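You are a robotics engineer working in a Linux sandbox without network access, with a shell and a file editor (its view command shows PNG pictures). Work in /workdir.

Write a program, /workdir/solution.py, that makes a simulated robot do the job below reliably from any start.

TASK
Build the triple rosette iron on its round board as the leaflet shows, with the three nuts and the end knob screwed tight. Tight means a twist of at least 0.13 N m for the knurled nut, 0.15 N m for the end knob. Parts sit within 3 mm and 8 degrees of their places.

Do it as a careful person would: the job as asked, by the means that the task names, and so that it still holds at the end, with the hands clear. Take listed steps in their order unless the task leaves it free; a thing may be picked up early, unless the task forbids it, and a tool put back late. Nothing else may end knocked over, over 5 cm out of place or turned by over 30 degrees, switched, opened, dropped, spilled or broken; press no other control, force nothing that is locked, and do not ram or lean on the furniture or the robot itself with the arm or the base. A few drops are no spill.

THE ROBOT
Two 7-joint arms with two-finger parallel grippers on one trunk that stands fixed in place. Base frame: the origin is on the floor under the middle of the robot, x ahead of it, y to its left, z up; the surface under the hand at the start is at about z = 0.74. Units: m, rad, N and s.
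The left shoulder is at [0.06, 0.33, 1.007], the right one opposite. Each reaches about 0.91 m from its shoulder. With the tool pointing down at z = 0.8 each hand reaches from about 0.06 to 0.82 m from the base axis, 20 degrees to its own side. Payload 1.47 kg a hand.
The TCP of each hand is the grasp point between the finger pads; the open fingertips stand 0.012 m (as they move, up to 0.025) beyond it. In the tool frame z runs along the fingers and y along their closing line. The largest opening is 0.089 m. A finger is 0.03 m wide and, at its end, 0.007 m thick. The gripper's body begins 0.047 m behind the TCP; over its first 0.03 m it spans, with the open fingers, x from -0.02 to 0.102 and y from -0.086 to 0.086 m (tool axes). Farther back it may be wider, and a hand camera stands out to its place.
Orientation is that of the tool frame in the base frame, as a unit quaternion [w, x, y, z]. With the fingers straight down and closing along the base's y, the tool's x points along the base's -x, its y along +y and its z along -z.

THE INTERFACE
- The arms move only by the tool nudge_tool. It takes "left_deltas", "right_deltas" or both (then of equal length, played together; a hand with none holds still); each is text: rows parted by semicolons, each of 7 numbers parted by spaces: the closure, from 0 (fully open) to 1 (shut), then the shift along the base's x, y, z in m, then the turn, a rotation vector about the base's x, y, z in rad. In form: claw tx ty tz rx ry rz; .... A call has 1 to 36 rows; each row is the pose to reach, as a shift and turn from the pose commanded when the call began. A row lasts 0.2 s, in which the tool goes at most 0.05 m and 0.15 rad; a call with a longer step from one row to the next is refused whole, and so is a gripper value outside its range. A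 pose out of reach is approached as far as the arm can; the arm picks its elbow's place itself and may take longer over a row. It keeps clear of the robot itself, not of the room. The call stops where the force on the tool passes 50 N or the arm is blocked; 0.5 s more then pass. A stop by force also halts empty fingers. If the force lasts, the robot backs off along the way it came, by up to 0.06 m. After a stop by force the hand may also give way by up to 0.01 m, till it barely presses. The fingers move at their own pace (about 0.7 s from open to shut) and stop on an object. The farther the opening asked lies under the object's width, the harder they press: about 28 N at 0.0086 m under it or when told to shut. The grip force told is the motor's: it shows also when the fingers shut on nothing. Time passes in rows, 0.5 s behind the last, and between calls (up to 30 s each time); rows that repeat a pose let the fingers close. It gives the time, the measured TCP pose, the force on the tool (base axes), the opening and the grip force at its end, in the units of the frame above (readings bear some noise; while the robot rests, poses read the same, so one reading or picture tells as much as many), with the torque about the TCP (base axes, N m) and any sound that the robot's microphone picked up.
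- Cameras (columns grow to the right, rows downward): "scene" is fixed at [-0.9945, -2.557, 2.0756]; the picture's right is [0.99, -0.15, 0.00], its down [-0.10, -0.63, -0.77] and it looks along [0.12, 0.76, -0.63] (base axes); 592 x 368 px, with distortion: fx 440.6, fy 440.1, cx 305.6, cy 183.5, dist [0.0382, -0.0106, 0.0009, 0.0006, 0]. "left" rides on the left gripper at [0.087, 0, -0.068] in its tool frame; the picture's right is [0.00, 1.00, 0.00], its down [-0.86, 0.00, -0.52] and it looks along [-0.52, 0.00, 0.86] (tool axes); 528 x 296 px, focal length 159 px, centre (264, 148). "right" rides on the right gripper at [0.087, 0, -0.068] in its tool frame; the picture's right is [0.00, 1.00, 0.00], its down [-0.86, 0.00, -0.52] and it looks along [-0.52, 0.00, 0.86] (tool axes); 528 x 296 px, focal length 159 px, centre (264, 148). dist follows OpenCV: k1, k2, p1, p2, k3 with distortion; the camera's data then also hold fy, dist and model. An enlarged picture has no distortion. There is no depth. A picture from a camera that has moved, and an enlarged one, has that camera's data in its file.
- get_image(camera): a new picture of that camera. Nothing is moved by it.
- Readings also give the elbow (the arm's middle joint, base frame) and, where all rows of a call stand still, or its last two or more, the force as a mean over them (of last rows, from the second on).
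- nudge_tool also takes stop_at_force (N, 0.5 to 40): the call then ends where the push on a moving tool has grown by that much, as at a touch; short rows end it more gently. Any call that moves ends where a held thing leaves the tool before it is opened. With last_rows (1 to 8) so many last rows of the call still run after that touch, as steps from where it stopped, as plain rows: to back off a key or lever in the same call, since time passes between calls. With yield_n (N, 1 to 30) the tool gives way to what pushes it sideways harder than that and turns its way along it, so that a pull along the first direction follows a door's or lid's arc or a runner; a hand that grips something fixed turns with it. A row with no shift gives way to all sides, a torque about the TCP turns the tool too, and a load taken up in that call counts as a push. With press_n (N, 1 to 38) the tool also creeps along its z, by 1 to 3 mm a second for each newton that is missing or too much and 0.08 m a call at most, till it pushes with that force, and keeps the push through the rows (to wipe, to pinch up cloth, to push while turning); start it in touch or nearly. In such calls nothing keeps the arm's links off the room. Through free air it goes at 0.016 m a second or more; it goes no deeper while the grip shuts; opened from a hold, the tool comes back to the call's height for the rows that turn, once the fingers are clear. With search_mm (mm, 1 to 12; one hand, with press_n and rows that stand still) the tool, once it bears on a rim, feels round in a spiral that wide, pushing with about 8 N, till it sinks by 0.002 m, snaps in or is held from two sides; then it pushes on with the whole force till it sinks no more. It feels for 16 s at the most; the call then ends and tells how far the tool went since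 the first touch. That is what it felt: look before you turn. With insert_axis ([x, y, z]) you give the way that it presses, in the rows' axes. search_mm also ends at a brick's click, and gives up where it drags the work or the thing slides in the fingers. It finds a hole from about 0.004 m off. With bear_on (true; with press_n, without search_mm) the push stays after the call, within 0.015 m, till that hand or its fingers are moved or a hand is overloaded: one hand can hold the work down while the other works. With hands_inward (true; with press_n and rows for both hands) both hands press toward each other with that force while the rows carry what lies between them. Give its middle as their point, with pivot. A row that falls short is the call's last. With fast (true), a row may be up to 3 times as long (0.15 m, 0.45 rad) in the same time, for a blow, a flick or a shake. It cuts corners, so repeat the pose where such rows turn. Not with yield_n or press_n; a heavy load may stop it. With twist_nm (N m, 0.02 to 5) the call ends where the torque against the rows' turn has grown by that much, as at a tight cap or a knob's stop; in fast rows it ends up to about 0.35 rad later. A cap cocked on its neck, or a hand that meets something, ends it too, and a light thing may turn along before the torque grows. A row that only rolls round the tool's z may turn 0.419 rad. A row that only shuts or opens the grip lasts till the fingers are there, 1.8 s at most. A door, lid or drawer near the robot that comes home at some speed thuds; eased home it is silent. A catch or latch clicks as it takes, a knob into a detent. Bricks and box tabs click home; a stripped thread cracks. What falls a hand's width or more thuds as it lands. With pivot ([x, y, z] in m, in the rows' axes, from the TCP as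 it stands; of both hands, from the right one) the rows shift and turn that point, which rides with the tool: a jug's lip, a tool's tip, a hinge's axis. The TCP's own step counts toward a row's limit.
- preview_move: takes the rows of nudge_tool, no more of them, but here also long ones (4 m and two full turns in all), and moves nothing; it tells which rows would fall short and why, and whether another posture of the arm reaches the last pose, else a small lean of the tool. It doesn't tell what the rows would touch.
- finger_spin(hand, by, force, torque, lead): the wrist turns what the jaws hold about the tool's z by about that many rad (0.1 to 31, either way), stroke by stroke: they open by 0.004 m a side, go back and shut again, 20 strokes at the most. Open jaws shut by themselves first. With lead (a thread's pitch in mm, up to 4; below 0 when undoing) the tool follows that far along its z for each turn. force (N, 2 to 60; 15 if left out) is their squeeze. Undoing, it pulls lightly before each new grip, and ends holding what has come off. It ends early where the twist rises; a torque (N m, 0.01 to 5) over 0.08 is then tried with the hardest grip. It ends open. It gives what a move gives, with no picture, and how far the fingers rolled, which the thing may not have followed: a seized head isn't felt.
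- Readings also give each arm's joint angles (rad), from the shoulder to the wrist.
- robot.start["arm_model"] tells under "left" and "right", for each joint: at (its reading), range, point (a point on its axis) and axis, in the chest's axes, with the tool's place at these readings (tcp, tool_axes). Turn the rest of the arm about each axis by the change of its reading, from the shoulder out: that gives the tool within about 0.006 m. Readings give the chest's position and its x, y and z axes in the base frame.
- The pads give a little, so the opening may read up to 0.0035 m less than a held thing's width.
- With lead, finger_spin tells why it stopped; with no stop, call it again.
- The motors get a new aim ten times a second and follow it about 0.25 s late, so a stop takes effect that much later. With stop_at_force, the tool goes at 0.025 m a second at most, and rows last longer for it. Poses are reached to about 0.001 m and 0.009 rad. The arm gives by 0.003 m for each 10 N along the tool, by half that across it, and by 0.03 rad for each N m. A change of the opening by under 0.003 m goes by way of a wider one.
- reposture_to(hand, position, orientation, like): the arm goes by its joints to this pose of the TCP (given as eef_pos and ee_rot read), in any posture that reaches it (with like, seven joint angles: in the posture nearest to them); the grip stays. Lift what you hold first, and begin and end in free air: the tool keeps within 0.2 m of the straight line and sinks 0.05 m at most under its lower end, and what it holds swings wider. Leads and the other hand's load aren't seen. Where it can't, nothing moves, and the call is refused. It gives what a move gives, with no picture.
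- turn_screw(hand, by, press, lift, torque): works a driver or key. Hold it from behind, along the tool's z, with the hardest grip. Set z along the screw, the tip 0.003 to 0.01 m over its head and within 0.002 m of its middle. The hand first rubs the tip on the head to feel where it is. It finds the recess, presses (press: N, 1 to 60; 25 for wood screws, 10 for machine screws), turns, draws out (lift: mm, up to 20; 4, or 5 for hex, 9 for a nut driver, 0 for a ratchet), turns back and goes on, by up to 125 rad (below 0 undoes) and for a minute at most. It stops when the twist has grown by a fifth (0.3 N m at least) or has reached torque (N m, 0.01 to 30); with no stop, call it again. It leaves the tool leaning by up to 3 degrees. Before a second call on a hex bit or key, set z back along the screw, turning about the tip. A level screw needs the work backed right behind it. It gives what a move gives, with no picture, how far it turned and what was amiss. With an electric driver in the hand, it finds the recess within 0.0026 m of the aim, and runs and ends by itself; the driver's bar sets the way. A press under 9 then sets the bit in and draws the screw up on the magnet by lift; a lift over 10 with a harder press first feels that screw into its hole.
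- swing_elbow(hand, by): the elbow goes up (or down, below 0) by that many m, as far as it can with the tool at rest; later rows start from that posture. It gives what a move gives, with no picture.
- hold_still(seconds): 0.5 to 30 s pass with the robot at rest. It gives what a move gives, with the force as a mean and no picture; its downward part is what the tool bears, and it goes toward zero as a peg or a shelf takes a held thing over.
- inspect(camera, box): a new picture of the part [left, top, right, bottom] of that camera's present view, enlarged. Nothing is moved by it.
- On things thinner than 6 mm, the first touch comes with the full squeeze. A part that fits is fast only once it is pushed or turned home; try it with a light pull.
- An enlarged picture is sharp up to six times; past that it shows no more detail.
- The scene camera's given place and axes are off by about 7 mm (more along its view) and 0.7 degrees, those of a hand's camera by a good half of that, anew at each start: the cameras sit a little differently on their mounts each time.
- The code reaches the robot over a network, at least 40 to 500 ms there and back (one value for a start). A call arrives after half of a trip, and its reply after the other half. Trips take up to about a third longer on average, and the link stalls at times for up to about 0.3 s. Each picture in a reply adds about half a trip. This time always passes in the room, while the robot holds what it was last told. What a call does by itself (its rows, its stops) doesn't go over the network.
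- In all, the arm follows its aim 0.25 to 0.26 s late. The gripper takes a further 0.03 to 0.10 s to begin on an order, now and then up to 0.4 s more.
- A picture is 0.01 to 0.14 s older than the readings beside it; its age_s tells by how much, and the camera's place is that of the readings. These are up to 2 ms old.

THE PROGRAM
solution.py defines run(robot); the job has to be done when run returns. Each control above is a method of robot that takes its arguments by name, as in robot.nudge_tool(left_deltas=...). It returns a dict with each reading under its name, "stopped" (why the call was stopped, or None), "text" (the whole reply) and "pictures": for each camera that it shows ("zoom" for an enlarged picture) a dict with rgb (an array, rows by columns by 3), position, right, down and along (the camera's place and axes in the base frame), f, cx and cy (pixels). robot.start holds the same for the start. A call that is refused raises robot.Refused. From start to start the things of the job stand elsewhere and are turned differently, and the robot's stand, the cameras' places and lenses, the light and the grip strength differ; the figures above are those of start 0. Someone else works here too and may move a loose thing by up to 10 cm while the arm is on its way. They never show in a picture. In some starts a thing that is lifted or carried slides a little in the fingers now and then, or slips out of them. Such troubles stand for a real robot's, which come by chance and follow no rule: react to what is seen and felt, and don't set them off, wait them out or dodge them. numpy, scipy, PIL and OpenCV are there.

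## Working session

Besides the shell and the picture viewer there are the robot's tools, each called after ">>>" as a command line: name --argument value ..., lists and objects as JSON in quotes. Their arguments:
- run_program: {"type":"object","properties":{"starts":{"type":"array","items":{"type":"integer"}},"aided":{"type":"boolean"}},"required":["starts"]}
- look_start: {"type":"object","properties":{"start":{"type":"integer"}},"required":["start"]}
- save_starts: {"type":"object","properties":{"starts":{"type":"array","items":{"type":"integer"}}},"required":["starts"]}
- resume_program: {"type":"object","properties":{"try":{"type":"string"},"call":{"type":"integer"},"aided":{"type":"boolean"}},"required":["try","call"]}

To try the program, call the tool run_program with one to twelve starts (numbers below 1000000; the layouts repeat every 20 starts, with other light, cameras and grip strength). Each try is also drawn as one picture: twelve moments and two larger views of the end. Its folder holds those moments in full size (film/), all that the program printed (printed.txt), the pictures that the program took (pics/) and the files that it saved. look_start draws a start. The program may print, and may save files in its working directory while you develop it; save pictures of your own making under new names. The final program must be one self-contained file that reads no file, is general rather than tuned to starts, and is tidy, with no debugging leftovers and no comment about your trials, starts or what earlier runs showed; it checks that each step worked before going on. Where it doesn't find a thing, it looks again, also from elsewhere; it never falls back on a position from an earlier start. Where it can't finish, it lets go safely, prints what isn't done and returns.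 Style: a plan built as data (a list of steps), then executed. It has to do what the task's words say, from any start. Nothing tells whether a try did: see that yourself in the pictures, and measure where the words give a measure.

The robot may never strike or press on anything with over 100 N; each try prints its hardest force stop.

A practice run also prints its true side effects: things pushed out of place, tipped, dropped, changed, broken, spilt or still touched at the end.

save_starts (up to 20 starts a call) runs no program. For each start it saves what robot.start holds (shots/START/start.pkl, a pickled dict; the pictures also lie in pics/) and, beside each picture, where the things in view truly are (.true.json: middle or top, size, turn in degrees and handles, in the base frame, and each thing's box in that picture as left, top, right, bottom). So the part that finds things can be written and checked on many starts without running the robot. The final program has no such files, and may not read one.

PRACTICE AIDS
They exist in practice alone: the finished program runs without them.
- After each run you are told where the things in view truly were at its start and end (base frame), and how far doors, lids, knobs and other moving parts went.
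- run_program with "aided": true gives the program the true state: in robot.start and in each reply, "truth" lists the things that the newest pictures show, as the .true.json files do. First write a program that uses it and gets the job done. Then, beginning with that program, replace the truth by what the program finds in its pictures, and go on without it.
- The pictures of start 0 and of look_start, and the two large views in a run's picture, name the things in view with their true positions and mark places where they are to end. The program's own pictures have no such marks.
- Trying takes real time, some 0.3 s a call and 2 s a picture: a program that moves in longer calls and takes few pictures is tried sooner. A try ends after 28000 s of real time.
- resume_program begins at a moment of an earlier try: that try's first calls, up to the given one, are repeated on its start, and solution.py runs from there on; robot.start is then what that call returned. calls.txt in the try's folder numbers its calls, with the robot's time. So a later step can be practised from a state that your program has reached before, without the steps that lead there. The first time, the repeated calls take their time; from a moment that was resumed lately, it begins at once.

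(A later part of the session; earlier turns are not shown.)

```bash
cd /workdir/dev; cat src/35_track.py src/37_locate.py src/40_scene.py
```

```text
# ------------------------------------------------------------------ measuring by edges

ON_TABLE = np.array([4 * MM, 4 * MM, 0, 0, 0, 0.12])
PROBES = np.random.default_rng(0).uniform(-1, 1, (4000, 6))


def edge_profiles(view, rows, reach):
    """For the visible edges: points, pixels, normals, offsets along the normals and the edge strength there."""
    rows = rows[view.shows(view.project(rows[None, :, :3]))[0]]
    if len(rows) < 12:
        raise Trouble("the part is out of sight")
    points, tangents, looks = rows[:, :3], rows[:, 3:6], rows[:, 6:-1]
    pixels = view.project(points)
    normals = unit(view.project(points + 0.1 * MM * tangents) - pixels)[:, ::-1] * (-1, 1)
    beside = view.project(points + rows[:, -1:] * np.cross(tangents, (0, 0, 1))) - pixels
    half = np.abs((beside * normals).sum(1))[:, None]
    offsets = np.arange(-round(2 * reach), round(2 * reach) + 1) / 2

    def across(shift):
        return pixels[:, None] + normals[:, None] * (offsets + shift)[..., None]

    def fall(shift):
        return view.sample(view.channels, across(shift - 1)) - view.sample(view.channels, across(shift + 1))

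    outer = fall(half)
    strength = (outer * looks[:, None]).sum(2).clip(0)
    if half.any():
        inner = (-fall(-half) * looks[:, None]).sum(2).clip(0)
        strength = np.where(half > 0, np.sqrt(strength * inner), strength)
    strength = np.where(looks.any(1)[:, None], strength, np.linalg.norm(outer[..., :3], axis=2) / 1.5)
    brightness = view.sample(view.channels, across(0 * half))[..., 1].mean(1, keepdims=True)
    return points, pixels, normals, offsets, view.shows(across(half)) * strength / (brightness + 30)


def match_edges(view, rows, reach):
    """The edge nearest to each expected point: points, pixels found, normals, and weights from 0 to 1."""
    points, pixels, normals, offsets, strength = edge_profiles(view, rows, reach + 0.5)
    before, peak, after = strength[:, :-2], strength[:, 1:-1], strength[:, 2:]
    merit = peak * (peak >= before) * (peak > after) * np.exp(-0.5 * (offsets[1:-1] / reach) ** 2)
    best = np.arange(len(points)), merit.argmax(1)
    between = 0.5 * (before - after)[best] / np.minimum((before - 2 * peak + after)[best], -1e-9)
    found = offsets[1:-1][best[1]] + 0.5 * between.clip(-1, 1)
    weights = np.clip((peak[best] * (merit[best] > 0) - 0.025) / 0.06, 0, 1)
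    return points, pixels + normals * found[:, None], normals, weights


def jacobian(function, values):
    middle = function(values)
    return middle, np.column_stack([(function(values + 1e-6 * step) - middle) / 1e-6 for step in np.eye(len(values))])


def solve(misfit, values, spread, weights, tolerance, rounds=3):
    """Robust least squares; the values are expected within `spread` of zero."""
    for _ in range(rounds):
        errors, slopes = jacobian(misfit, values)
        weighted = slopes.T * weights / (1 + (errors / tolerance) ** 2)
        prior = 1 / np.maximum(spread, 1e-7) ** 2
        values = values - np.linalg.solve(weighted @ slopes + np.diag(prior), weighted @ errors + prior * values)
    return values


def track(views, shape, guess, spread, frame=None, firmness=1.0):
    """Fit a shape to the edges in these views; gives its pose and the share of its edges that were found.

    It may lie off the guess by `spread`: shifts along and turns about the axes of `frame`.
    """
    frame = upright(*guess[:3, 3]) if frame is None else frame
    spread = np.array(spread) * (1, 1, 1, 1, 1, shape.period > 0)
    inside = inverse(frame) @ guess
    scale = np.mean([view.pixels_per_metre(guess[:3, 3]) for view in views])
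    tolerance = max(1.0, shape.roughness * scale)

    def posed(change):
        return frame @ make_pose(change[:3], change[3:]) @ inside

    def expected(view, change):
        return edges_at(shape.edges(view, posed(change)), posed(change))

    def misfit_of(change, matches):
        def misfit(other):
            moved = posed(other) @ inverse(posed(change))
            return np.concatenate([((view.project(apply(moved, points)) - pixels) * normals).sum(1)
                                   for view, points, pixels, normals, _ in matches])
        return misfit

    change = np.zeros(6)
    span = scale * (np.linalg.norm(spread[:3]) + np.linalg.norm(spread[3:]) * shape.radius)
    for share in (1, 0.5, 0.25, 0.12):
        trials, merit = np.vstack([np.zeros(6), PROBES * spread * share]), 0
        for view in views:
            *profiled, offsets, strength = edge_profiles(view, expected(view, change), min(70, share * span + 2))
            strength = ndimage.gaussian_filter1d(strength ** 2 / (strength ** 2 + 0.01), max(1, share * span / 6), axis=1)
            slopes = jacobian(misfit_of(change, [(view, *profiled, None)]), change)[1]
            index = np.rint(2 * (trials @ slopes.T - offsets[0])).astype(int).clip(0, len(offsets) - 1)
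            merit += strength[np.arange(len(strength)), index].sum(1)
        change = change + trials[merit.argmax()]
    for reach in (3, 2, 1.5, 1.5):
        matches = [(view, *match_edges(view, expected(view, change), reach * tolerance)) for view in views]
        misfit, weights = misfit_of(change, matches), np.concatenate([match[4] for match in matches])
        change = solve(misfit, change, spread / firmness, weights / tolerance ** 2, reach * tolerance / 2)
    return posed(change), float(np.mean(weights * (np.abs(misfit(change)) < 1.2 * tolerance)))


# ------------------------------------------------------------------ finding

def from_above(view, image, height, pitch):
    """The picture as it lies on a level plane: the values, which of them are seen, and the grid's corner."""
    corners = np.array([view.point_at(PICTURE_SIZE * share, height)[:2] for share in itertools.product((0, 1), repeat=2)])
    low, high = (np.clip(bound, view.camera[:2, 3] - 0.5, view.camera[:2, 3] + 0.5) for bound in (corners.min(0), corners.max(0)))
    x, y = np.meshgrid(*(np.arange(a - 0.04, b + 0.04, pitch) for a, b in zip(low, high)))
    pixels = view.project(np.dstack([x, y, np.full_like(x, height)]))
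    return view.sample(image, pixels), view.shows(pixels), low - 0.04


def by_pattern(view, shape, table):
    """Likely poses of a part whose edges lie in one plane: it stands free, and its edges match at some yaw."""
    height, look, ridge = shape.rows[0, 2], shape.rows[0, 6:-1], shape.rows[0, -1]
    pitch = MM if ridge else 2 * MM
    tone = np.log(np.maximum(view.channels @ np.abs(look), 0) + 30) * look.sum()
    level, seen, corner = from_above(view, np.dstack([tone, view.bare]), table + height, pitch)
    tone, bare = level[..., 0], seen & (level[..., 1] > 0.5)
    if ridge:
        layers = [np.tanh(8 * (cv2.GaussianBlur(tone, (0, 0), 0.8) - cv2.GaussianBlur(tone, (0, 0), 2.5)))]
    else:
        slopes = np.gradient(cv2.GaussianBlur(tone, (0, 0), 1))[::-1]
        layers = [slope / (np.hypot(*slopes) + 0.04) for slope in slopes]

    def around(image, cells, points):
        columns, lines = np.rint(points[:, :2] / pitch).astype(int).T
        return image.ravel().take(cells[:, None] + lines * seen.shape[1] + columns, mode="clip")

    cells = np.flatnonzero(seen & (ndimage.distance_transform_edt(~bare) * pitch > shape.core))
    ring = (shape.radius + 0.009) * direction(np.arange(24) * TURN / 24)
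    cells = cells[around(bare, cells, ring).sum(1) > 0.52 * np.maximum(around(seen, cells, ring).sum(1), 12)]
    layers = [(layer * seen).astype(np.float32) for layer in layers]
    yaws = np.arange(0, shape.period, 2.4 * pitch / shape.radius)
    scores = np.zeros((len(cells), len(yaws)))
    for column, yaw in enumerate(yaws):
        rows = edges_at(shape.rows, upright(yaw=yaw))
        for layer, weights in zip(layers, [np.ones(len(rows))] if ridge else [-rows[:, 4], rows[:, 3]]):
            scores[:, column] += around(layer, cells, rows) @ weights.astype(np.float32) / len(rows)
    places, poses = corner + pitch * np.column_stack(np.divmod(cells, seen.shape[1])[::-1]), []
    while len(poses) < 3 and scores.max(initial=0) > 0.3:
        cell, column = np.unravel_index(scores.argmax(), scores.shape)
        poses.append(upright(*places[cell], table, yaws[column]))
        scores[np.linalg.norm(places - places[cell], axis=1) < shape.radius] = 0
    return poses


def by_colour(view, shape, table):
    """Likely poses of a round part: patches of its colour and about its size."""
    red, _, blue, *_ = view.channels.transpose(2, 0, 1)
    hues = HUES.get(shape.material)
    mask = view.warm if hues else view.dark
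    labels, _ = ndimage.label(ndimage.binary_fill_holes(mask & (view.unhidden > 0)))
    poses = []
    for label in np.flatnonzero(np.bincount(labels.ravel())[1:] > 25) + 1:
        patch = labels == label
        if hues and not (hues[0] < np.median(view.hue[patch & mask]) < hues[1]
                         and np.percentile((red - blue)[patch], 75) > 45):
            continue
        middle = view.point_at(np.argwhere(patch).mean(0)[::-1] + 0.5, table + shape.hull[:, 2].mean())
        pose = upright(*middle[:2], table)
        outline = cv2.convexHull(view.project(apply(pose, shape.points)).astype(np.float32))
        if 0.5 < patch.sum() / cv2.contourArea(outline) < 1.45:
            poses.append(pose)
    return poses


def bare_share(view, shape, pose):
    """How much of a ring around the part is bare table."""
    ring = rings((shape.radius + 0.009, 0))
    pixels = view.project(apply(pose, ring))[None]
    bare = view.sample(view.bare, pixels)[view.shows(pixels)]
    return bare.sum() / max(len(bare), len(ring) / 2)


def sightings(view, shape, table, vacant):
    """Parts of this shape that stand at vacant places of the table, as (quality, pose)."""
    found = []
    for guess in (by_pattern if shape.hull is None else by_colour)(view, shape, table):
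        if not vacant(shape, guess) or bare_share(view, shape, guess) < 0.35:
            continue
        try:
            pose, quality = track([view], shape, guess, ON_TABLE * (1, 1, 0, 0, 0, 0.03 / shape.radius))
        except Trouble:
            continue
        shown = view.shows(view.project(apply(pose, shape.edges(view, pose)[None, :, :3]))).mean()
        if shown > 0.6 and quality > 0.4:
            found.append((quality * shown, pose))
    return sorted(found, key=lambda item: -item[0])


# ------------------------------------------------------------------ finding a part that has fallen

def evidence(view, material, scale, board):
    """Where a picture shows this material, from 0 to 1. Steel is known by its bright grey edges."""
    red, green, blue, white, _ = view.channels.transpose(2, 0, 1)
    if material == "steel":
        tone = np.log(np.maximum(white, 0) + 30)
        fine, coarse = (cv2.GaussianBlur(tone, (0, 0), blur * MM * scale) for blur in (0.6, 2.5))
        return np.tanh(5 * (fine - coarse)).clip(0) * (green < 1.25 * red + 4) * np.clip(7 * blue / (red + 1) - 4, 0, 1)
    if material == "black":
        return view.dark & (red - blue < 15)
    on_board = view.warm & (view.covered([board], 0.004) > 0)
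    yellower = view.hue - np.median(view.hue[on_board]) if on_board.any() else view.hue
    if material == "brass":
        return view.warm & (green > 0.72 * red) & (blue < 0.7 * red) & (red > 70) & (~on_board | (yellower > 0.07))
    return view.warm & (green < 0.72 * red) & (~on_board | (yellower < -0.1) | (blue < 0.28 * red))


def consensus(views, kind, scene, low, high, pitch):
    """A grid of points, and how far the views agree that this kind's material is there and is not yet explained."""
    grid = np.stack(np.meshgrid(*(np.arange(a, b, pitch) for a, b in zip(low, high)), indexing="ij"), -1)
    alike = [part for part in scene.known() if part.shape.material == kind.material]
    total = count = 0
    for view in views:
        scale = view.focal / (view.camera[2, 3] - scene.table)
        image = evidence(view, kind.material, scale, scene.board) * (1 - view.covered(alike, 0.002))
        image *= ndimage.uniform_filter(image, int(5 * kind.size * scale)) < 0.45
        pixels = view.project(grid.reshape(len(grid), -1, 3))
        shown = view.shows(pixels)
        total += shown * view.sample(cv2.GaussianBlur(image, (0, 0), 0.4 * pitch * scale), pixels)
        count += shown
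    heights = grid[..., 2] - scene.surface(grid[:, :, :1, :2])
    return grid, (total / np.maximum(count, 2)).reshape(heights.shape) ** 2 * (heights > -0.002) * np.exp(-5 * heights)


def attitudes(kind, step=0.2):
    """For each direction that the axis of such a part may take, the part's turns about it."""
    spins = np.arange(0, kind.period, step) if kind.period else [0]
    for tilt in np.arange(0, max(kind.rests, default=kind.askew) + step / 2, step):
        for yaw in np.arange(0, TURN, step / max(abs(np.sin(tilt)), 0.01)):
            yield [Rotation.from_euler("ZYZ", (yaw, tilt, spin)).as_matrix() for spin in spins]


def locate(views, kind, scene, centre):
    """The pose of a part that lies about this point in any attitude, and its quality: the share of its edges
    that were found, or less if it would float or lie within another thing."""
    views = [view for view in views if view.shows(view.project(centre[None, None])).all()]
    if not views:
        return np.eye(4), 0.0
    shape, size = kind.fallen(), max(0.025, kind.size)
    grid, volume = consensus(views, kind, scene, centre - 1.7 * size, centre + 1.7 * size, size / 16)
    volume, strides = ndimage.gaussian_filter(volume, 1), np.array([grid.shape[1] * grid.shape[2], grid.shape[2], 1])
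    cells = (27 + np.array(list(itertools.product(range(-8, 9, 2), repeat=3)))) @ strides
    guesses = []
    for turns in attitudes(kind):
        face = shape.rows if turns[0][2, 2] > 0 else shape.underside
        points = (face[:, :3] if kind.hull is None else kind.points)[::2]
        steps = np.rint((points - points.mean(0)) @ np.swapaxes(turns, 1, 2) * 16 / size).astype(int) @ strides
        scores = volume.ravel().take(cells[:, None, None] + steps, mode="clip").mean(2)
        cell, turn = np.unravel_index(scores.argmax(), scores.shape)
        guess = make_pose(grid.reshape(-1, 3)[cells[cell]], Rotation.from_matrix(turns[turn]).as_rotvec())
        guesses.append((scores.max(), guess, upright(*-points.mean(0))))
    guesses.sort(key=lambda item: -item[0])
    fits, axes = [(np.eye(4), 0.0)], []
    for score, frame, inside in guesses:
        if score > 0.5 * guesses[0][0] and all(axis @ frame[:3, 2] < 0.92 for axis in axes):
            axes.append(frame[:3, 2])
            with contextlib.suppress(Trouble):
                pose, quality = track(views, shape, frame @ inside, [0.12 * size] * 3 + [0.25, 0.25, 0.12], frame)
                points = apply(pose, kind.points)
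                gap = min(scene.clearance(points), points[:, 2].min() - scene.table)
                fits.append((pose, quality - 50 * max(0, abs(gap) - 0.002)))
    return max(fits, key=lambda fit: fit[1])

# ------------------------------------------------------------------ the scene

KIT = [BOARD, HEART, FLOWER, CLOVER, STEM, NUT, NUT, NUT, GUARD, GRIP, KNOB]
KIT_RANGE = 0.58  # things farther from the board belong to other work
CELL = 0.01
LEAST_MASS = 0.004


class Part:
    """A part of the kit: its pose where it was last seen, if it is known, and its seat once it is on the board."""

    def __init__(self, shape):
        self.shape, self.pose, self.seat = shape, None, None
        self.seen_in, self.last_place = None, None

    def lose(self):
        self.pose, self.last_place = None, self.pose[:3, 3]

    @property
    def lost(self):
        return self.pose is None and self.last_place is not None

    def columns(self):
        pillars = np.array(self.shape.pillars)
        tops = apply(self.pose, pillars[:, [0, 1, 3]])
        return np.column_stack([tops[:, :2], pillars[:, 2], tops[:, 2] + pillars[:, 2] * np.sin(tilt_of(self.pose))])


class Scene:
    """The kit's parts, and all else on the table as upright columns (x, y, radius, top)."""

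    def __init__(self, table):
        self.table, self.parts = table, [Part(shape) for shape in KIT]
        self.board = self.parts[0]
        self.clutter, self.bare = np.zeros((0, 4)), np.zeros((0, 2))

    def known(self):
        return [part for part in self.parts if part.pose is not None]

    def missing(self):
        return [part for part in self.parts if part.pose is None]

    def fitted(self):
        return [part for part in self.parts if part.seat is not None]

    def set_board(self, pose):
        self.board.pose = pose
        for part in self.fitted():
            part.pose = pose @ part.seat

    def vacant(self, shape, pose):
        """Whether a part of the kit may stand here: around the board, and not where it or another one is known."""
        if self.board.pose is not None and apart(pose, self.board.pose) > KIT_RANGE:
            return False
        return all(apart(pose, part.pose) > (0.03 if part.shape is shape else 0.75 * max(shape.radius, part.shape.radius))
                   for part in self.known())

    def find_missing(self, views):
        """Give the missing parts their best sightings, where no other part stands."""
        for shape in dict.fromkeys(part.shape for part in self.missing()):
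            found = [(quality, pose, view) for view in views for quality, pose in sightings(view, shape, self.table, self.vacant)]
            for quality, pose, view in sorted(found, key=lambda item: -item[0]):
                wanted = [part for part in self.missing() if part.shape is shape]
                if wanted and self.vacant(shape, pose) and quality > shape.least_quality:
                    wanted[0].pose, wanted[0].seen_in = pose, view

    def surface(self, places):
        """The height of the table or of the kit's parts at these places."""
        heights = np.full(places.shape[:-1], self.table)
        for x, y, radius, top in np.vstack([part.columns() for part in self.known()]):
            heights = np.maximum(heights, top * (np.linalg.norm(places - (x, y), axis=-1) < radius))
        return heights

    def on_clutter(self, places):
        return KDTree(self.clutter[:, :2]).query(places)[0] < CELL

    def traces(self, views, kind, low, high):
        """The points between these bounds at which the views show most of this kind's material that is unexplained."""
        grid, volume = consensus(views, kind, self, low, high, 4 * MM)
        places = grid[:, :, 0, :2]
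        volume[KDTree(self.bare).query(places)[0] > 0.06] = 0
        volume[np.linalg.norm(places - self.board.pose[:2, 3], axis=2) > KIT_RANGE] = 0
        volume[self.on_clutter(places)] *= 0.2
        mass = ndimage.gaussian_filter(volume, 0.5 * kind.size / (4 * MM), mode="constant")
        for _ in range(6):
            point = grid[np.unravel_index(mass.argmax(), mass.shape)]
            note("trace", point, mass.max())
            if mass.max() > LEAST_MASS * (1 if kind.hull is None else 8):
                yield point
            mass[np.linalg.norm(places - point[:2], axis=2) < kind.radius + 0.02] = 0

    def identify(self, part, views, centre, share):
        """If a lost part shows about this point with that share of its usual quality, note how it lies; gives the share."""
        kind = part.shape.kind
        pose, quality = locate(views, kind, self, centre)
        note("locate", views[0].index, kind.name, quality, round(np.arccos(pose[2, 2]), 2), pose[:3, 3], centre)
        if quality < share * kind.least_quality:
            return 0.0
        yaw, tilt, spin = Rotation.from_matrix(pose[:3, :3]).as_euler("ZYZ")
        tilt = next((rest for rest in (0, *kind.rests) if abs(rest - tilt) * kind.radius < 1.5 * MM), tilt)
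        pivot = upright(z=kind.points[:, 2].mean())
        pose = upright(*(pose @ pivot)[:3, 3], yaw) @ make_pose(rotvec=(0, tilt, 0)) @ upright(yaw=spin) @ inverse(pivot)
        part.shape = kind if tilt < kind.askew else kind.tilted(tilt, spin)
        part.pose = pose @ inverse(part.shape.rest)
        if abs(part.pose[2, 3] - self.table) < 0.003 and tilt == part.shape.tilt:
            part.pose[2, 3] = self.table
        return quality / kind.least_quality

    def forget_clutter(self, part):
        """Clutter that was taken to be where a part stands was the part itself."""
        if self.on_clutter(part.pose[:2, 3]):
            distances = np.linalg.norm(self.clutter[:, :2] - part.pose[:2, 3], axis=1)
            self.clutter = self.clutter[distances > part.shape.radius + 2 * CELL]

    def map_clutter(self, views):
        """Whatever hides the table in every view is taken as tall, save a black flat lid and a leaflet that leans back."""
        x, y = np.meshgrid(np.arange(0.1, 1.1, CELL / 2), np.arange(-0.8, 0.6, CELL / 2), indexing="ij")
        seen, green, bare, dark = np.zeros((4, *x.shape), bool)
        for view in views:
            kit = np.zeros(view.bare.shape, np.float32)
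            for part in self.known():
                for radius, top in part.shape.body:
                    rim = [(*point, z) for point in arc(radius + 0.008) for z in (0, top + 0.005)]
                    cv2.fillConvexPoly(kit, cv2.convexHull(view.project(apply(part.pose, rim)).astype(np.int32)), 1)
            pixels = view.project(np.dstack([x, y, np.full_like(x, self.table)]))
            shown = view.shows(pixels)
            seen |= shown
            green |= shown & (view.sample(view.bare, pixels) > 0.5)
            dark |= shown & (view.sample(view.dark, pixels) > 0.5)
            bare |= green | shown & (view.sample(kit, pixels) > 0.5)
        labels, _ = ndimage.label(ndimage.binary_opening(green, iterations=2))
        top = labels == np.bincount(labels[labels > 0], minlength=2).argmax()
        outline = cv2.boxPoints(cv2.minAreaRect(np.argwhere(top)[:, ::-1].astype(np.int32))).round().astype(np.int32)
        inside = ndimage.binary_erosion(cv2.fillConvexPoly(np.zeros(x.shape, np.uint8), outline, 1), iterations=4)
        labels, count = ndimage.label(ndimage.binary_opening(inside & seen & ~bare))
        heights = np.where(labels > 0, 0.135, 0)
        for label in range(1, count + 1):
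            patch = labels == label
            if patch.sum() * (CELL / 2) ** 2 > 0.006 and dark[patch].mean() > 0.85:
                heights[patch] = 0.03
            elif np.ptp(y[patch]) > 0.2:
                front = ndimage.minimum_filter1d(np.where(patch, x, 9).min(0), 13)
                heights[patch] = np.clip(0.04 + 2.6 * (x - front), 0, 0.275)[patch]
        heights = ndimage.maximum_filter(heights, 2)[::2, ::2]
        cells = np.dstack([x, y])[::2, ::2]
        self.clutter = np.column_stack([cells[heights > 0], np.full((heights > 0).sum(), 0.6 * CELL),
                                        self.table + heights[heights > 0]])
        self.bare = cells[ndimage.binary_erosion(inside & bare, iterations=8)[::2, ::2]]

    def columns(self, points, without):
        columns = np.vstack([self.clutter] + [part.columns() for part in self.known() if part not in without])
        beyond = np.maximum(points[:, :2].min(0) - columns[:, :2], columns[:, :2] - points[:, :2].max(0)).max(1)
        columns = columns[beyond < columns[:, 2] + 0.05]
        return cdist(points[:, :2], columns[:, :2]) - columns[:, 2], columns[:, 3] - points[:, 2:]

    def clearance(self, points, without=()):
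        """How far the points keep from the obstacles, up to 0.05."""
        beside, under = self.columns(points, without)
        return np.maximum(beside, -under).min(initial=0.05)

    def free_spots(self, part):
        """Places on the table with room for this part, the open ones near the board first."""
        spots = self.bare[(np.rint(self.bare / CELL) % 3 == 0).all(1)]
        beside, _ = self.columns(np.column_stack([spots, np.zeros(len(spots))]), [part])
        room = beside.min(1) - part.shape.radius
        order = np.argsort(0.2 * np.linalg.norm(spots - self.board.pose[:2, 3], axis=1) - room.clip(0, 0.08))
        return spots[order][room[order] > 0.03]

    def lift_needed(self, points, margin, without=()):
        """How far the points must rise to keep that margin."""
        beside, under = self.columns(points, without)
        return max((under + margin)[beside < margin].max(initial=0), self.table + margin - points[:, 2].min())
```

```bash
cd /workdir/dev; cat src/50_hand.py src/55_strokes.py
```

```text
# ------------------------------------------------------------------ the hands

ARM_UNDERSIDE = filled([((-0.05, 0.05), (-0.05, 0.05), (-0.05, -0.05))], [0.0125] * 3)
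UP = np.array([0, 0, 1.0])
LEAST_BEND = 0.3  # a straighter wrist makes the arm swing round
# The wrist's place, the forearm's direction, how much farther the arm could stretch, and its last two joints.
Posture = namedtuple("Posture", "wrist forearm spare bend roll")


def thinned(path, step):
    """The path after its first pose, without the poses that a row of this length can pass over."""
    kept = path[:1]
    for pose, following in zip(path[1:], path[2:]):
        ahead, aside = following[:3, 3] - kept[-1][:3, 3], pose[:3, 3] - kept[-1][:3, 3]
        straight = np.linalg.norm(np.cross(unit(ahead), aside)) < 2 * MM
        if not straight or np.linalg.norm(ahead) > step or np.linalg.norm(rotvec_between(kept[-1], following)) > 0.14:
            kept.append(pose)
    return kept[1:] + path[-1:]


class Hand:
    """One arm with its gripper and camera."""

    def __init__(self, robot, side):
        self.robot, self.side = robot, side
        self.mount = NOMINAL_MOUNT.copy()
        self.closure = 0.0
        self.held, self.inside, self.width = None, np.eye(4), 0.0
        self.read(robot.start)
        model = robot.start["arm_model"][side]
        joints = np.array(model["point"])
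        self.shoulder = joints[1] + robot.start["chest position"]
        self.outward = np.sign(self.shoulder[1])
        self.upper_arm, self.forearm = np.linalg.norm(joints[[3, 4]] - joints[[1, 3]], axis=1)
        self.droop = np.arccos(abs(unit(joints[4] - joints[3]) @ model["axis"][4]))
        wrist = np.array(model["tcp"]) - joints[5]
        self.hand_length = wrist @ model["tool_axes"][2]
        self.wrist_offset = np.sqrt(wrist @ wrist - self.hand_length ** 2)
        self.roll_sign = -np.sign(np.dot(model["axis"][6], model["tool_axes"][2]))
        self.roll_limit = model["range"][6][1]

    def read(self, reply):
        w, x, y, z = reply[self.side + "_ee_rot"]
        self.pose = make_pose(reply[self.side + "_eef_pos"], Rotation.from_quat([x, y, z, w]).as_rotvec())
        self.opening = reply[self.side + "_width"]
        self.joints, self.elbow = reply[self.side + "_joint angles"], reply[self.side + "_elbow"]
        self.reply = reply
        return reply

    # -- what the arm can reach

    def azimuth(self, pose):
        x, y = pose[:2, 3] - self.shoulder[:2]
        return np.arctan2(y, x)

    def posture(self, pose):
        """How the arm stands at a pose, with its elbow up."""
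        axis = pose[:3, 2]
        wrist = back = pose[:3, 3] - self.hand_length * axis
        for _ in range(3):
            away = wrist - self.shoulder
            distance, level = np.linalg.norm(away), unit(away * (1, 1, 0))
            cosine = (self.forearm ** 2 + distance ** 2 - self.upper_arm ** 2) / (2 * self.forearm * distance)
            dip = np.arccos(min(1, cosine)) + self.droop - np.arcsin(away[2] / distance)
            forearm = np.cos(dip) * level - np.sin(dip) * UP
            side = -np.sign(axis @ (np.sin(dip) * level + np.cos(dip) * UP))
            offset = side * unit(forearm - (forearm @ axis) * axis)
            wrist = back - self.wrist_offset * offset
        spare = self.upper_arm + self.forearm - np.linalg.norm(wrist - self.shoulder)
        roll = self.roll_sign * np.arctan2(offset @ pose[:3, 1], offset @ pose[:3, 0])
        return Posture(wrist, forearm, spare, side * np.arccos(forearm @ axis), roll)

    def roll_at(self, pose, near=0.06):
        """The wrist's last joint at a pose. The elbow's share in it is known only near the hand."""
        share = self.joints[6] - self.posture(self.pose).roll if apart(pose, self.pose) < near else 0
        return wrap(self.posture(pose).roll + share)

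    def reaches(self, pose, spare_roll=0.6):
        posture = self.posture(pose)
        clear_of_trunk = posture.wrist[0] > 0.22 or self.outward * posture.wrist[1] > 0.15
        return (0.012 < posture.spare < 0.45 and posture.bend > LEAST_BEND and clear_of_trunk
                and abs(self.roll_at(pose)) < self.roll_limit - spare_roll)

    def wound_up(self):
        """Whether the arm has strayed into a posture from which it does not get everywhere."""
        flipped = self.joints[5] < -0.1 and self.posture(self.pose).bend > 0
        return (flipped or abs(self.joints[4]) > 2.4 or max(abs(self.joints[0]), abs(self.joints[2])) > 2.9
                or self.elbow[2] < self.shoulder[2] - 0.02)

    def unbent(self, pose):
        """The pose, leaning no more than keeps the wrist bent."""
        while pose[2, 0] > 0.05 and self.posture(pose).bend < LEAST_BEND:
            pose = pose @ make_pose(rotvec=(0, -0.05, 0))
        return pose

    def eased(self, pose):
        """The pose, turned away from the end of the wrist's roll."""
        roll = self.roll_at(pose)
        return turned(pose, self.roll_sign * (np.clip(roll, -2.4, 2.4) - roll))

    def drawn_in(self, pose):
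        """The pose, moved toward the shoulder as far as the arm needs."""
        for _ in range(40):
            if self.posture(pose).spare > 0.008:
                break
            pose = shifted(pose, *-0.006 * direction(self.azimuth(pose)))
        return pose

    def yaw_change(self, goal):
        """The turn to the goal's yaw, the way round that the wrist allows."""
        about = self.roll_sign * (self.roll_at(goal, np.inf) - self.joints[6]) + self.azimuth(goal) - self.azimuth(self.pose)
        return about + wrap(yaw_of(goal) - yaw_of(self.pose) - about)

    def points(self, pose, opening):
        """Points that fill the hand at this pose, and line the arm behind it."""
        posture = self.posture(pose)
        arm = [posture.wrist - back * posture.forearm + ARM_UNDERSIDE for back in (0, 0.09, 0.18)]
        return np.vstack([apply(pose, gripper_points(round(opening, 3))), *arm])

    def points_with_load(self, pose):
        points = [self.points(pose, self.opening)]
        if self.held:
            base = [(*share * point, 0) for point in arc(self.held.shape.radius)[::4] for share in (0.4, 0.7, 1)]
            points.append(apply(pose @ self.inside, base))
        return np.vstack(points)

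    # -- moving

    def command(self, control, **arguments):
        """Call one of the robot's controls; a part that leaves the fingers is noticed."""
        try:
            self.read(control(**arguments))
        except self.robot.Refused as refusal:
            raise Trouble(f"the {self.side} hand's move was refused: {refusal}") from refusal
        if self.held and not self.grips():
            part, self.held = self.held, None
            part.pose, part.seat = self.pose @ self.inside, None
            note("LOST", part.shape.name, part.pose[:3, 3], self.opening, self.reply["stopped"])
            raise Moved(part)
        return self.reply

    def send(self, rows, **options):
        """Play rows of (shift, turn) or (shift, turn, closure)."""
        text = "; ".join(" ".join(f"{value:.5f}" for value in (*(row[2:] or [self.closure]), *row[0], *row[1]))
                         for row in rows)
        return self.command(self.robot.nudge_tool, **{self.side + "_deltas": text}, **options)

    def raise_elbow(self):
        with contextlib.suppress(Trouble):
            self.command(self.robot.swing_elbow, hand=self.side, by=0.3)

    def reposture(self, goal):
        """Go by the joints to a goal ahead of the shoulder, with the elbow up, if the robot finds a way."""
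        x, y, z, w = Rotation.from_matrix(goal[:3, :3]).as_quat().tolist()
        with contextlib.suppress(Trouble):
            self.command(self.robot.reposture_to, hand=self.side, position=goal[:3, 3].tolist(),
                         orientation=[w, x, y, z], like=[0, 0, 0, 1.8, 0, 1.3, 0])

    def grips(self):
        return abs(self.opening - self.width) < 0.004

    @staticmethod
    def line(start, goal, turn=None, step=0.04):
        """Poses along a straight line, each a row's step from the last."""
        if turn is None:
            turn = wrap(yaw_of(goal) - yaw_of(start))
        shift, rest = goal[:3, 3] - start[:3, 3], rotvec_between(turned(start, turn), goal)
        rest = upright(yaw=-turn)[:3, :3] @ rest
        count = int(max(np.linalg.norm(shift) / step, np.hypot(turn, np.linalg.norm(rest)) / 0.135)) + 1
        poses = []
        for share in np.arange(1, count + 1) / count:
            pose = upright(yaw=turn * share) @ make_pose(rotvec=rest * share) @ start
            pose[:3, 3] = start[:3, 3] + shift * share
            poses.append(pose)
        return poses

    def follow(self, path, rest=3, **options):
        """Go through the poses and rest at the last; tells whether a force stopped the hand."""
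        path, aim = list(path) + [path[-1]] * rest, self.pose
        while path:
            count = 1
            while count < min(36, len(path)) and np.linalg.norm(rotvec_between(aim, path[count])) < 2.9:
                count += 1
            reply = self.send([(pose[:3, 3] - aim[:3, 3], rotvec_between(aim, pose)) for pose in path[:count]],
                              **options)
            if reply["stopped"]:
                note("stopped", reply["stopped"][:150])
                return True
            aim, path = path[count - 1], path[count:]
            if "out of reach" in reply["text"] and np.abs(self.pose - aim).max() > 0.01:
                raise Trouble(f"the {self.side} hand falls short")
        return False

    def go(self, path, **options):
        if self.follow(path, **options):
            raise Trouble(f"the {self.side} hand was stopped on its way: {self.reply['stopped']}")

    def move(self, goal):
        self.go(self.line(self.pose, goal))

    def settle(self, goal):
        """Go to the goal and take out what the arm misses it by."""
        for _ in range(5):
            self.move(goal)
            if apart(self.pose, goal) < 0.4 * MM and np.linalg.norm(rotvec_between(self.pose, goal)) < 0.008:
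                break

    def feel(self, goal, force):
        """Go slowly toward the goal until a touch; tells whether there was one."""
        return self.follow(self.line(self.pose, goal, step=0.004), rest=2, stop_at_force=force)

    def lower(self, depth, force):
        return self.feel(shifted(self.pose, z=-depth), force)

    def set_opening(self, opening, rest=2):
        self.closure = float(np.clip(1 - opening / FULL_OPENING, 0, 1))
        self.send([(np.zeros(3), np.zeros(3))] * (1 + rest))

    def release(self):
        self.held = None
        self.set_opening(self.width + 0.012, rest=3)

    # -- looking

    def look(self, points):
        """An enlarged picture that holds these points."""
        whole = self.robot.start["pictures"][self.side]
        local = apply(inverse(self.pose @ self.mount), points)
        pixels = np.array([whole["cx"], whole["cy"]]) + whole["f"] * local[:, :2] / np.maximum(local[:, 2:], 0.02)
        low, high = pixels.min(0).clip(0, PICTURE_SIZE), pixels.max(0).clip(0, PICTURE_SIZE)
        size = PICTURE_SIZE * np.clip(((high - low) / PICTURE_SIZE).max(), 1 / 6, 1)
        corner = np.clip((low + high - size) / 2, 0, PICTURE_SIZE - size)
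        box = [int(round(value)) for value in (*corner, *(corner + size))]
        return View(self.robot.inspect(camera=self.side, box=box)["pictures"]["zoom"], self)


# ------------------------------------------------------------------ screwing

def sweep(start, end, pace, depth, closure):
    """Stations (angle, depth, closure) of one sweep of the wrist; the last one is at rest."""
    angles = np.linspace(start, end, int(np.ceil(abs(end - start) / pace)) + 1)
    return [(angle, depth, closure) for angle in (*angles[1:], end)]


class Strokes:
    """Turns a nut or knob as fingers do: shut, turn, open, turn back. A tightening stroke begins at `home`."""

    def __init__(self, hand, home, shape):
        self.hand, self.home = hand, home
        self.span, self.opening = shape.stroke, shape.width + 0.009
        self.apart = 1 - self.opening / FULL_OPENING

    def play(self, angle, stations, **options):
        """From this angle on, go through the stations and end with open fingers; tells whether the twist stopped it."""
        hand = self.hand
        hand.move(turned(self.home, -angle))
        rows = [((0, 0, -depth), (0, 0, -angle), closure) for angle, depth, closure in stations]
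        stopped = hand.send(rows, **options)["stopped"]
        note("play", len(stations), options, hand.pose[:3, 3], wrap(yaw_of(self.home) - yaw_of(hand.pose)), hand.reply[hand.side + "_torque"][2], hand.opening, hand.reply[hand.side + "_grip_force"], (stopped or "")[:18], _truth_of(hand))
        if stopped:
            hand.set_opening(self.opening, rest=1)
        return bool(stopped)

    def catch_thread(self):
        """Give the part, still held as it was set on, its first stroke, and let go."""
        hand, axis = self.hand, self.hand.pose @ self.hand.inside
        angles = np.linspace(0, self.span, int(self.span / 0.12) + 2)
        hand.go([shifted(turned(hand.pose, -angle, axis), z=-0.002) for angle in angles])
        hand.held = None
        hand.set_opening(self.opening)

    def run_down(self, angle):
        """Quick strokes, through this angle at most."""
        forth = [(0, 0, 1), *sweep(0, self.span, 0.41, 0, 1), (self.span, 0, self.apart)]
        back = sweep(self.span, 0, 0.41, 0, self.apart)
        left = int(angle / self.span)
        while left > 0:
            count = min(left, (36 + len(back)) // len(forth + back))
            left -= count
            if self.play(0, (forth + back) * (count - 1) + forth, twist_nm=0.13):
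                break

    def turn_lightly(self, angle):
        """Turn by this angle, either way, without bearing down."""
        self.play(max(0, -angle), [(0, 0, 1), *sweep(0, angle, 0.1, 0, 1), (angle, 0, self.apart)])

    def turn_bearing(self, twist, depth, pace):
        """One stroke that bears down, aiming `depth` too low; tells whether it met the twist."""
        return self.play(0, [(0, 0, 1), (0, depth, 1), (0, depth, 1), *sweep(0, self.span, pace, depth, 1),
                             (self.span, 0, 1), (self.span, 0, 1), (self.span, 0, self.apart)], twist_nm=twist)
```

```bash
cd /workdir/dev; cat src/60_bench.py
```

```text
# ------------------------------------------------------------------ getting about and finding things

SURVEYS = [{"left": (0.05, 0.22, 0.39), "right": (-0.12, -0.29, -0.46, -0.62)},
           {"left": (-0.03, 0.14, 0.31), "right": (-0.04, -0.21, -0.38, -0.54)}]
# Yaw from the arm's direction, lean, distance, and how far the camera aims beside the board's middle.
CALIBRATION_VIEWS = [(1.8, 0.0, 0.2, 0.0), (1.9, 0.5, 0.19, 0.05), (3.1, 0.0, 0.17, -0.03),
                     (3.2, 0.5, 0.3, 0.0), (4.4, 0.4, 0.2, -0.06), (4.5, 0.0, 0.25, 0.06)]
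# How a held part may have moved: it slides down, or else it was pushed along the fingers.
IN_FINGERS = [(1 * MM, 0.5 * MM, 8 * MM, 0.01, 0.03, 0.03), (9 * MM, 0.5 * MM, 9 * MM, 0.01, 0.18, 0.06)]
MARGIN = 0.022


def seen_from(point, yaw, lean, distance):
    """The tool's pose whose camera looks at the point from that distance."""
    pose = tool_pose((0, 0, 0), yaw, lean)
    return shifted(pose, *point - apply(pose @ NOMINAL_MOUNT, (0, 0, distance)))


class Bench:
    """The two hands and what they know of the table. One hand works while the other is parked."""

    def __init__(self, robot):
        self.hands = [Hand(robot, side) for side in ("left", "right")]
        self.scene = Scene(table=0.74)
        self.board, self.overview = self.scene.board, []

    def lift_needed(self, hand, pose):
        return self.scene.lift_needed(hand.points_with_load(pose), MARGIN, [hand.held])

    def cleared(self, hand, pose):
        """The pose, raised clear of all things and drawn within reach."""
        for _ in range(2):
            pose = hand.drawn_in(shifted(pose, z=self.lift_needed(hand, pose)))
        return pose

    def route(self, hand, goal):
        """A path to the goal that rises as far as the things in between ask for."""
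        line = [hand.unbent(pose) for pose in [hand.pose] + hand.line(hand.pose, goal, hand.yaw_change(goal), 0.03)]
        heights = ndimage.maximum_filter1d([self.cleared(hand, pose)[2, 3] for pose in line], 3)
        heights = np.minimum(np.maximum.accumulate(heights), np.maximum.accumulate(heights[::-1])[::-1])
        corners = [hand.pose] + [shifted(pose, z=height - pose[2, 3]) for pose, height in zip(line, heights)] + [goal]
        path = [hand.drawn_in(pose) for start, end in zip(corners, corners[1:]) for pose in hand.line(start, end, step=0.025)]
        return thinned([hand.pose] + path, 0.025 if hand.held else 0.042)

    def unwind(self, hand):
        """Bring an arm that has wound itself up back to its usual posture, high up ahead of its shoulder."""
        if hand.wound_up():
            note("UNWIND", hand.side, hand.joints)
            ahead = tool_pose((*hand.shoulder[:2] + (0.42, 0), self.scene.table + 0.36), np.pi)
            hand.raise_elbow()
            with contextlib.suppress(Trouble):
                hand.go(self.route(hand, hand.unbent(shifted(hand.pose, *(ahead - hand.pose)[:3, 3]))))
            if hand.pose[2, 3] > self.scene.table + 0.28:
                hand.reposture(ahead)
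            note("unwound", hand.pose[:3, 3], hand.joints)

    def park(self, hand):
        parked = tool_pose((0.28, 0.48 * hand.outward, 1.1), hand.outward * np.pi / 2)
        if apart(hand.pose, parked) > 0.05:
            self.unwind(hand)
            hand.go(self.route(hand, parked))
            if hand.outward * hand.elbow[1] < 0.2:
                hand.raise_elbow()

    def travel(self, hand, goal):
        """Go to the goal over all things; if it lies down among them, feel the way there."""
        for other in self.hands:
            if other is not hand:
                self.park(other)
        self.unwind(hand)
        depth = self.lift_needed(hand, goal)
        above = shifted(goal, z=depth) if depth > 0.01 else goal
        hand.go(self.route(hand, hand.drawn_in(above)))
        if hand.wound_up():
            hand.raise_elbow()
        if above is not goal:
            hand.go([hand.drawn_in(pose) for pose in hand.line(above, goal, step=0.02)], stop_at_force=8)

    def rise(self, hand, height):
        """Go straight up to this height over the table, or as far as the arm can."""
        goal = shifted(hand.pose, z=max(0, self.scene.table + height - hand.pose[2, 3]))
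        with contextlib.suppress(Trouble):
            hand.go([hand.drawn_in(pose) for pose in hand.line(hand.pose, goal, step=0.025)])

    def scan(self, strips):
        """Views of the table, strip by strip."""
        for hand in self.hands:
            for y in strips[hand.side]:
                self.travel(hand, tool_pose((0.52, y + 0.05 * hand.outward, 1.07), hand.outward * np.pi / 2, 0.35))
                yield from [hand.look([(x, y + side, self.scene.table) for x in half for side in (-0.15, 0.15)])
                            for half in ((0.16, 0.68), (0.46, 0.98))]

    def survey(self):
        """Look over the table, and again from other places while parts are missing."""
        self.overview = []
        for hand in self.hands:
            self.rise(hand, 0.3)
        for strips in SURVEYS:
            self.overview += self.scan(strips)
            self.scene.find_missing(self.overview)
            self.scene.map_clutter(self.overview)
            if not self.scene.missing():
                return
        raise Trouble("not found: " + ", ".join(part.shape.name for part in self.scene.missing()))

    def view_of(self, points, turn, lean, distance):
        """A view of these points, taken by the nearer arm from a side that is turned from its direction."""
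        centre = points.mean(0)
        hand = min(self.hands, key=lambda hand: np.linalg.norm(hand.shoulder - centre))
        yaw = hand.azimuth(upright(*centre)) + turn
        self.travel(hand, self.cleared(hand, hand.unbent(seen_from(centre, yaw, lean, distance))))
        if not hand.held and hand.closure:
            hand.set_opening(FULL_OPENING, rest=3)
        return hand.look(points)

    def searches(self, part):
        """Views and the bounds that they cover: around a part's last place first, then all over the table."""
        table, last, bare = self.scene.table, part.last_place[:2], self.scene.bare
        around = part.shape.kind.box(upright(*last, table), 0.13)
        yield ([self.view_of(around, turn, 0.35, 0.34) for turn in (3.1, 2.0, 4.2)],
               (*last - 0.2, table), (*last + 0.2, table + 0.2))
        for strips in SURVEYS:
            yield list(self.scan(strips)), (*bare.min(0) - 0.06, table), (*bare.max(0) + 0.06, table + 0.08)

    def find_again(self, part):
        """Search for a part, and see from close by how it stands or lies."""
        kind = part.shape.kind
        for hand in self.hands:
            self.rise(hand, 0.22)
        for views, low, high in self.searches(part):
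            for centre in self.scene.traces(views, kind, low, high):
                share = self.scene.identify(part, views, centre, 0.7)
                if not share:
                    continue
                box = part.shape.box(part.pose, 0.018)
                centre = apply(part.pose, part.shape.points.mean(0))
                try:
                    close = [self.view_of(box, turn, 0.15, 0.16 + kind.radius) for turn in (2.1, 3.1, 4.1)]
                finally:
                    part.pose = None
                if self.scene.identify(part, close, centre, max(0.6, 1.55 - share)):
                    note("found again", close[0].index, kind.name, part.shape.tilt or tilt_of(part.pose), part.pose[:3, 3])
                    return self.scene.forget_clutter(part)
        raise GaveUp(f"the {kind.name} is nowhere to be found")

    def calibrate(self):
        """Find the cameras' mounts, the board and the table's height together, from views of the board's outlines."""
        board, matches = self.board, []
        for hand in self.hands[::-1]:
            for turn, lean, distance, beside in CALIBRATION_VIEWS:
                yaw = hand.azimuth(board.pose) + turn
                aim = board.pose[:3, 3] + (*beside * direction(yaw + 1), BOARD_TOP)
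                self.travel(hand, self.cleared(hand, seen_from(aim, yaw, lean, distance)))
                view = hand.look(BOARD.box(board.pose, -0.01))
                pose, quality = track([view], BOARD, board.pose, (0.012, 0.012, 0.012, 0.01, 0.01, 0.06))
                note("calibration view", view.index, quality)
                if quality > 0.6:
                    points, pixels, normals, weights = match_edges(view, edges_at(BOARD.rows, pose), 1.5)
                    matches.append((view, apply(inverse(pose), points), pixels, normals, weights))
        if any(sum(match[0].hand is hand for match in matches) < 4 for hand in self.hands):
            raise Moved(board)
        start = board.pose

        def misfit(values):
            for hand, change in zip(self.hands, values[4:].reshape(2, 6)):
                hand.mount = NOMINAL_MOUNT @ make_pose(change[:3], change[3:])
            board.pose = start @ upright(*values[:4])
            return np.concatenate([((view.project(apply(board.pose, points)) - pixels) * normals).sum(1)
                                   for view, points, pixels, normals, _ in matches])

        values, weights = np.zeros(16), np.concatenate([match[4] for match in matches])
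        spread = np.array([0.02, 0.02, 0.003, 0.1] + [0.005, 0.005, 0.01, 0.01, 0.01, 0.01] * 2)
        for tolerance in (30, 3, 1):
            values = solve(misfit, values, spread, 0.05 * weights, tolerance)
        error = np.sqrt(np.average(np.minimum(misfit(values) ** 2, 9), weights=weights))
        note("calibration", len(matches), error, 1000 * values, board.pose[:3, 3], yaw_of(board.pose))
        if error > 1:
            misfit(np.zeros(16))
            raise Moved(board)
        self.scene.table = board.pose[2, 3]
        for part in self.scene.parts[1:]:
            guess = shifted(part.pose, z=self.scene.table - part.pose[2, 3])
            part.pose, _ = track([part.seen_in], part.shape, guess, (0.012, 0.012, 0, 0, 0, 0.05))
        self.scene.map_clutter(self.overview)

    def measure(self, hand, part, spread):
        """Measure a loose part where it should stand."""
        view = hand.look(part.shape.box(part.pose, 0.004 + spread))
        fits = [track([view], part.shape, part.pose, (reach, reach, 0, 0, 0, reach / part.shape.radius / 2))
                for reach in {spread, 3 * MM}]
        pose, quality = max(fits, key=lambda fit: fit[1])
        note("measure", view.index, part.shape.name, quality, pose[:3, 3], yaw_of(pose), 1000 * apart(pose, part.pose))
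        if quality < 0.75 * part.shape.least_quality:
            raise Moved(part)
        part.pose = pose

    def measure_board(self, hand):
        """Measure the board by its free outlines and by the moulds and the stem on it."""
        rows = [edges_at(part.shape.rows, part.seat) for part in self.scene.fitted() if part.shape.period]
        shape = replace(BOARD, rows=np.vstack(rows + MARKS[len(rows):]))
        view = hand.look(shape.box(self.board.pose, -0.005))
        for spread in (3 * MM, 12 * MM):
            pose, quality = track([view], shape, self.board.pose, (spread, spread, 0, 0, 0, 13 * spread))
            note("board", view.index, quality, pose[:3, 3], yaw_of(pose), 1000 * (pose - self.board.pose)[:2, 3])
            if quality > 0.3:
                return self.scene.set_board(pose)
        raise Trouble("the board is not to be made out") if self.scene.fitted() else Moved(self.board)

    def measure_held(self, hand):
        """Measure the part in the fingers, in case it has slid."""
        shape, guess = hand.held.shape, hand.pose @ hand.inside
        view = hand.look(shape.box(guess, 0.008))
        pads = upright(*apply(hand.pose, (0, 0, 0.015)), yaw_of(hand.pose))
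        fits = [track([view], shape, guess, spread, pads, firmness=3) for spread in IN_FINGERS]
        pose, quality = fits[fits[1][1] > fits[0][1] + 0.1]
        note("held", view.index, fits[0][1], fits[1][1], 1000 * (inverse(hand.pose) @ pose - hand.inside)[:3, 3], rotvec_between(hand.inside, inverse(hand.pose) @ pose))
        if quality > 0.35:
            hand.inside = inverse(hand.pose) @ pose

    def measure_fitted(self, hand, part, above=0.0):
        """How a part lies off its seat, or off a place that far above it, in the seat's frame; None if it is not there."""
        seat = shifted(self.board.pose @ part.seat, z=above)
        view = hand.look(part.shape.box(seat, 0.006))
        pose, quality = track([view], part.shape, seat, (2 * MM, 2 * MM, 4 * MM, 0, 0, 0.006 / part.shape.radius))
        offset = inverse(seat) @ pose
        note("fitted", view.index, part.shape.name, quality, 1000 * offset[:3, 3], np.degrees(yaw_of(offset)))
        return offset if quality > 0.28 else None
```

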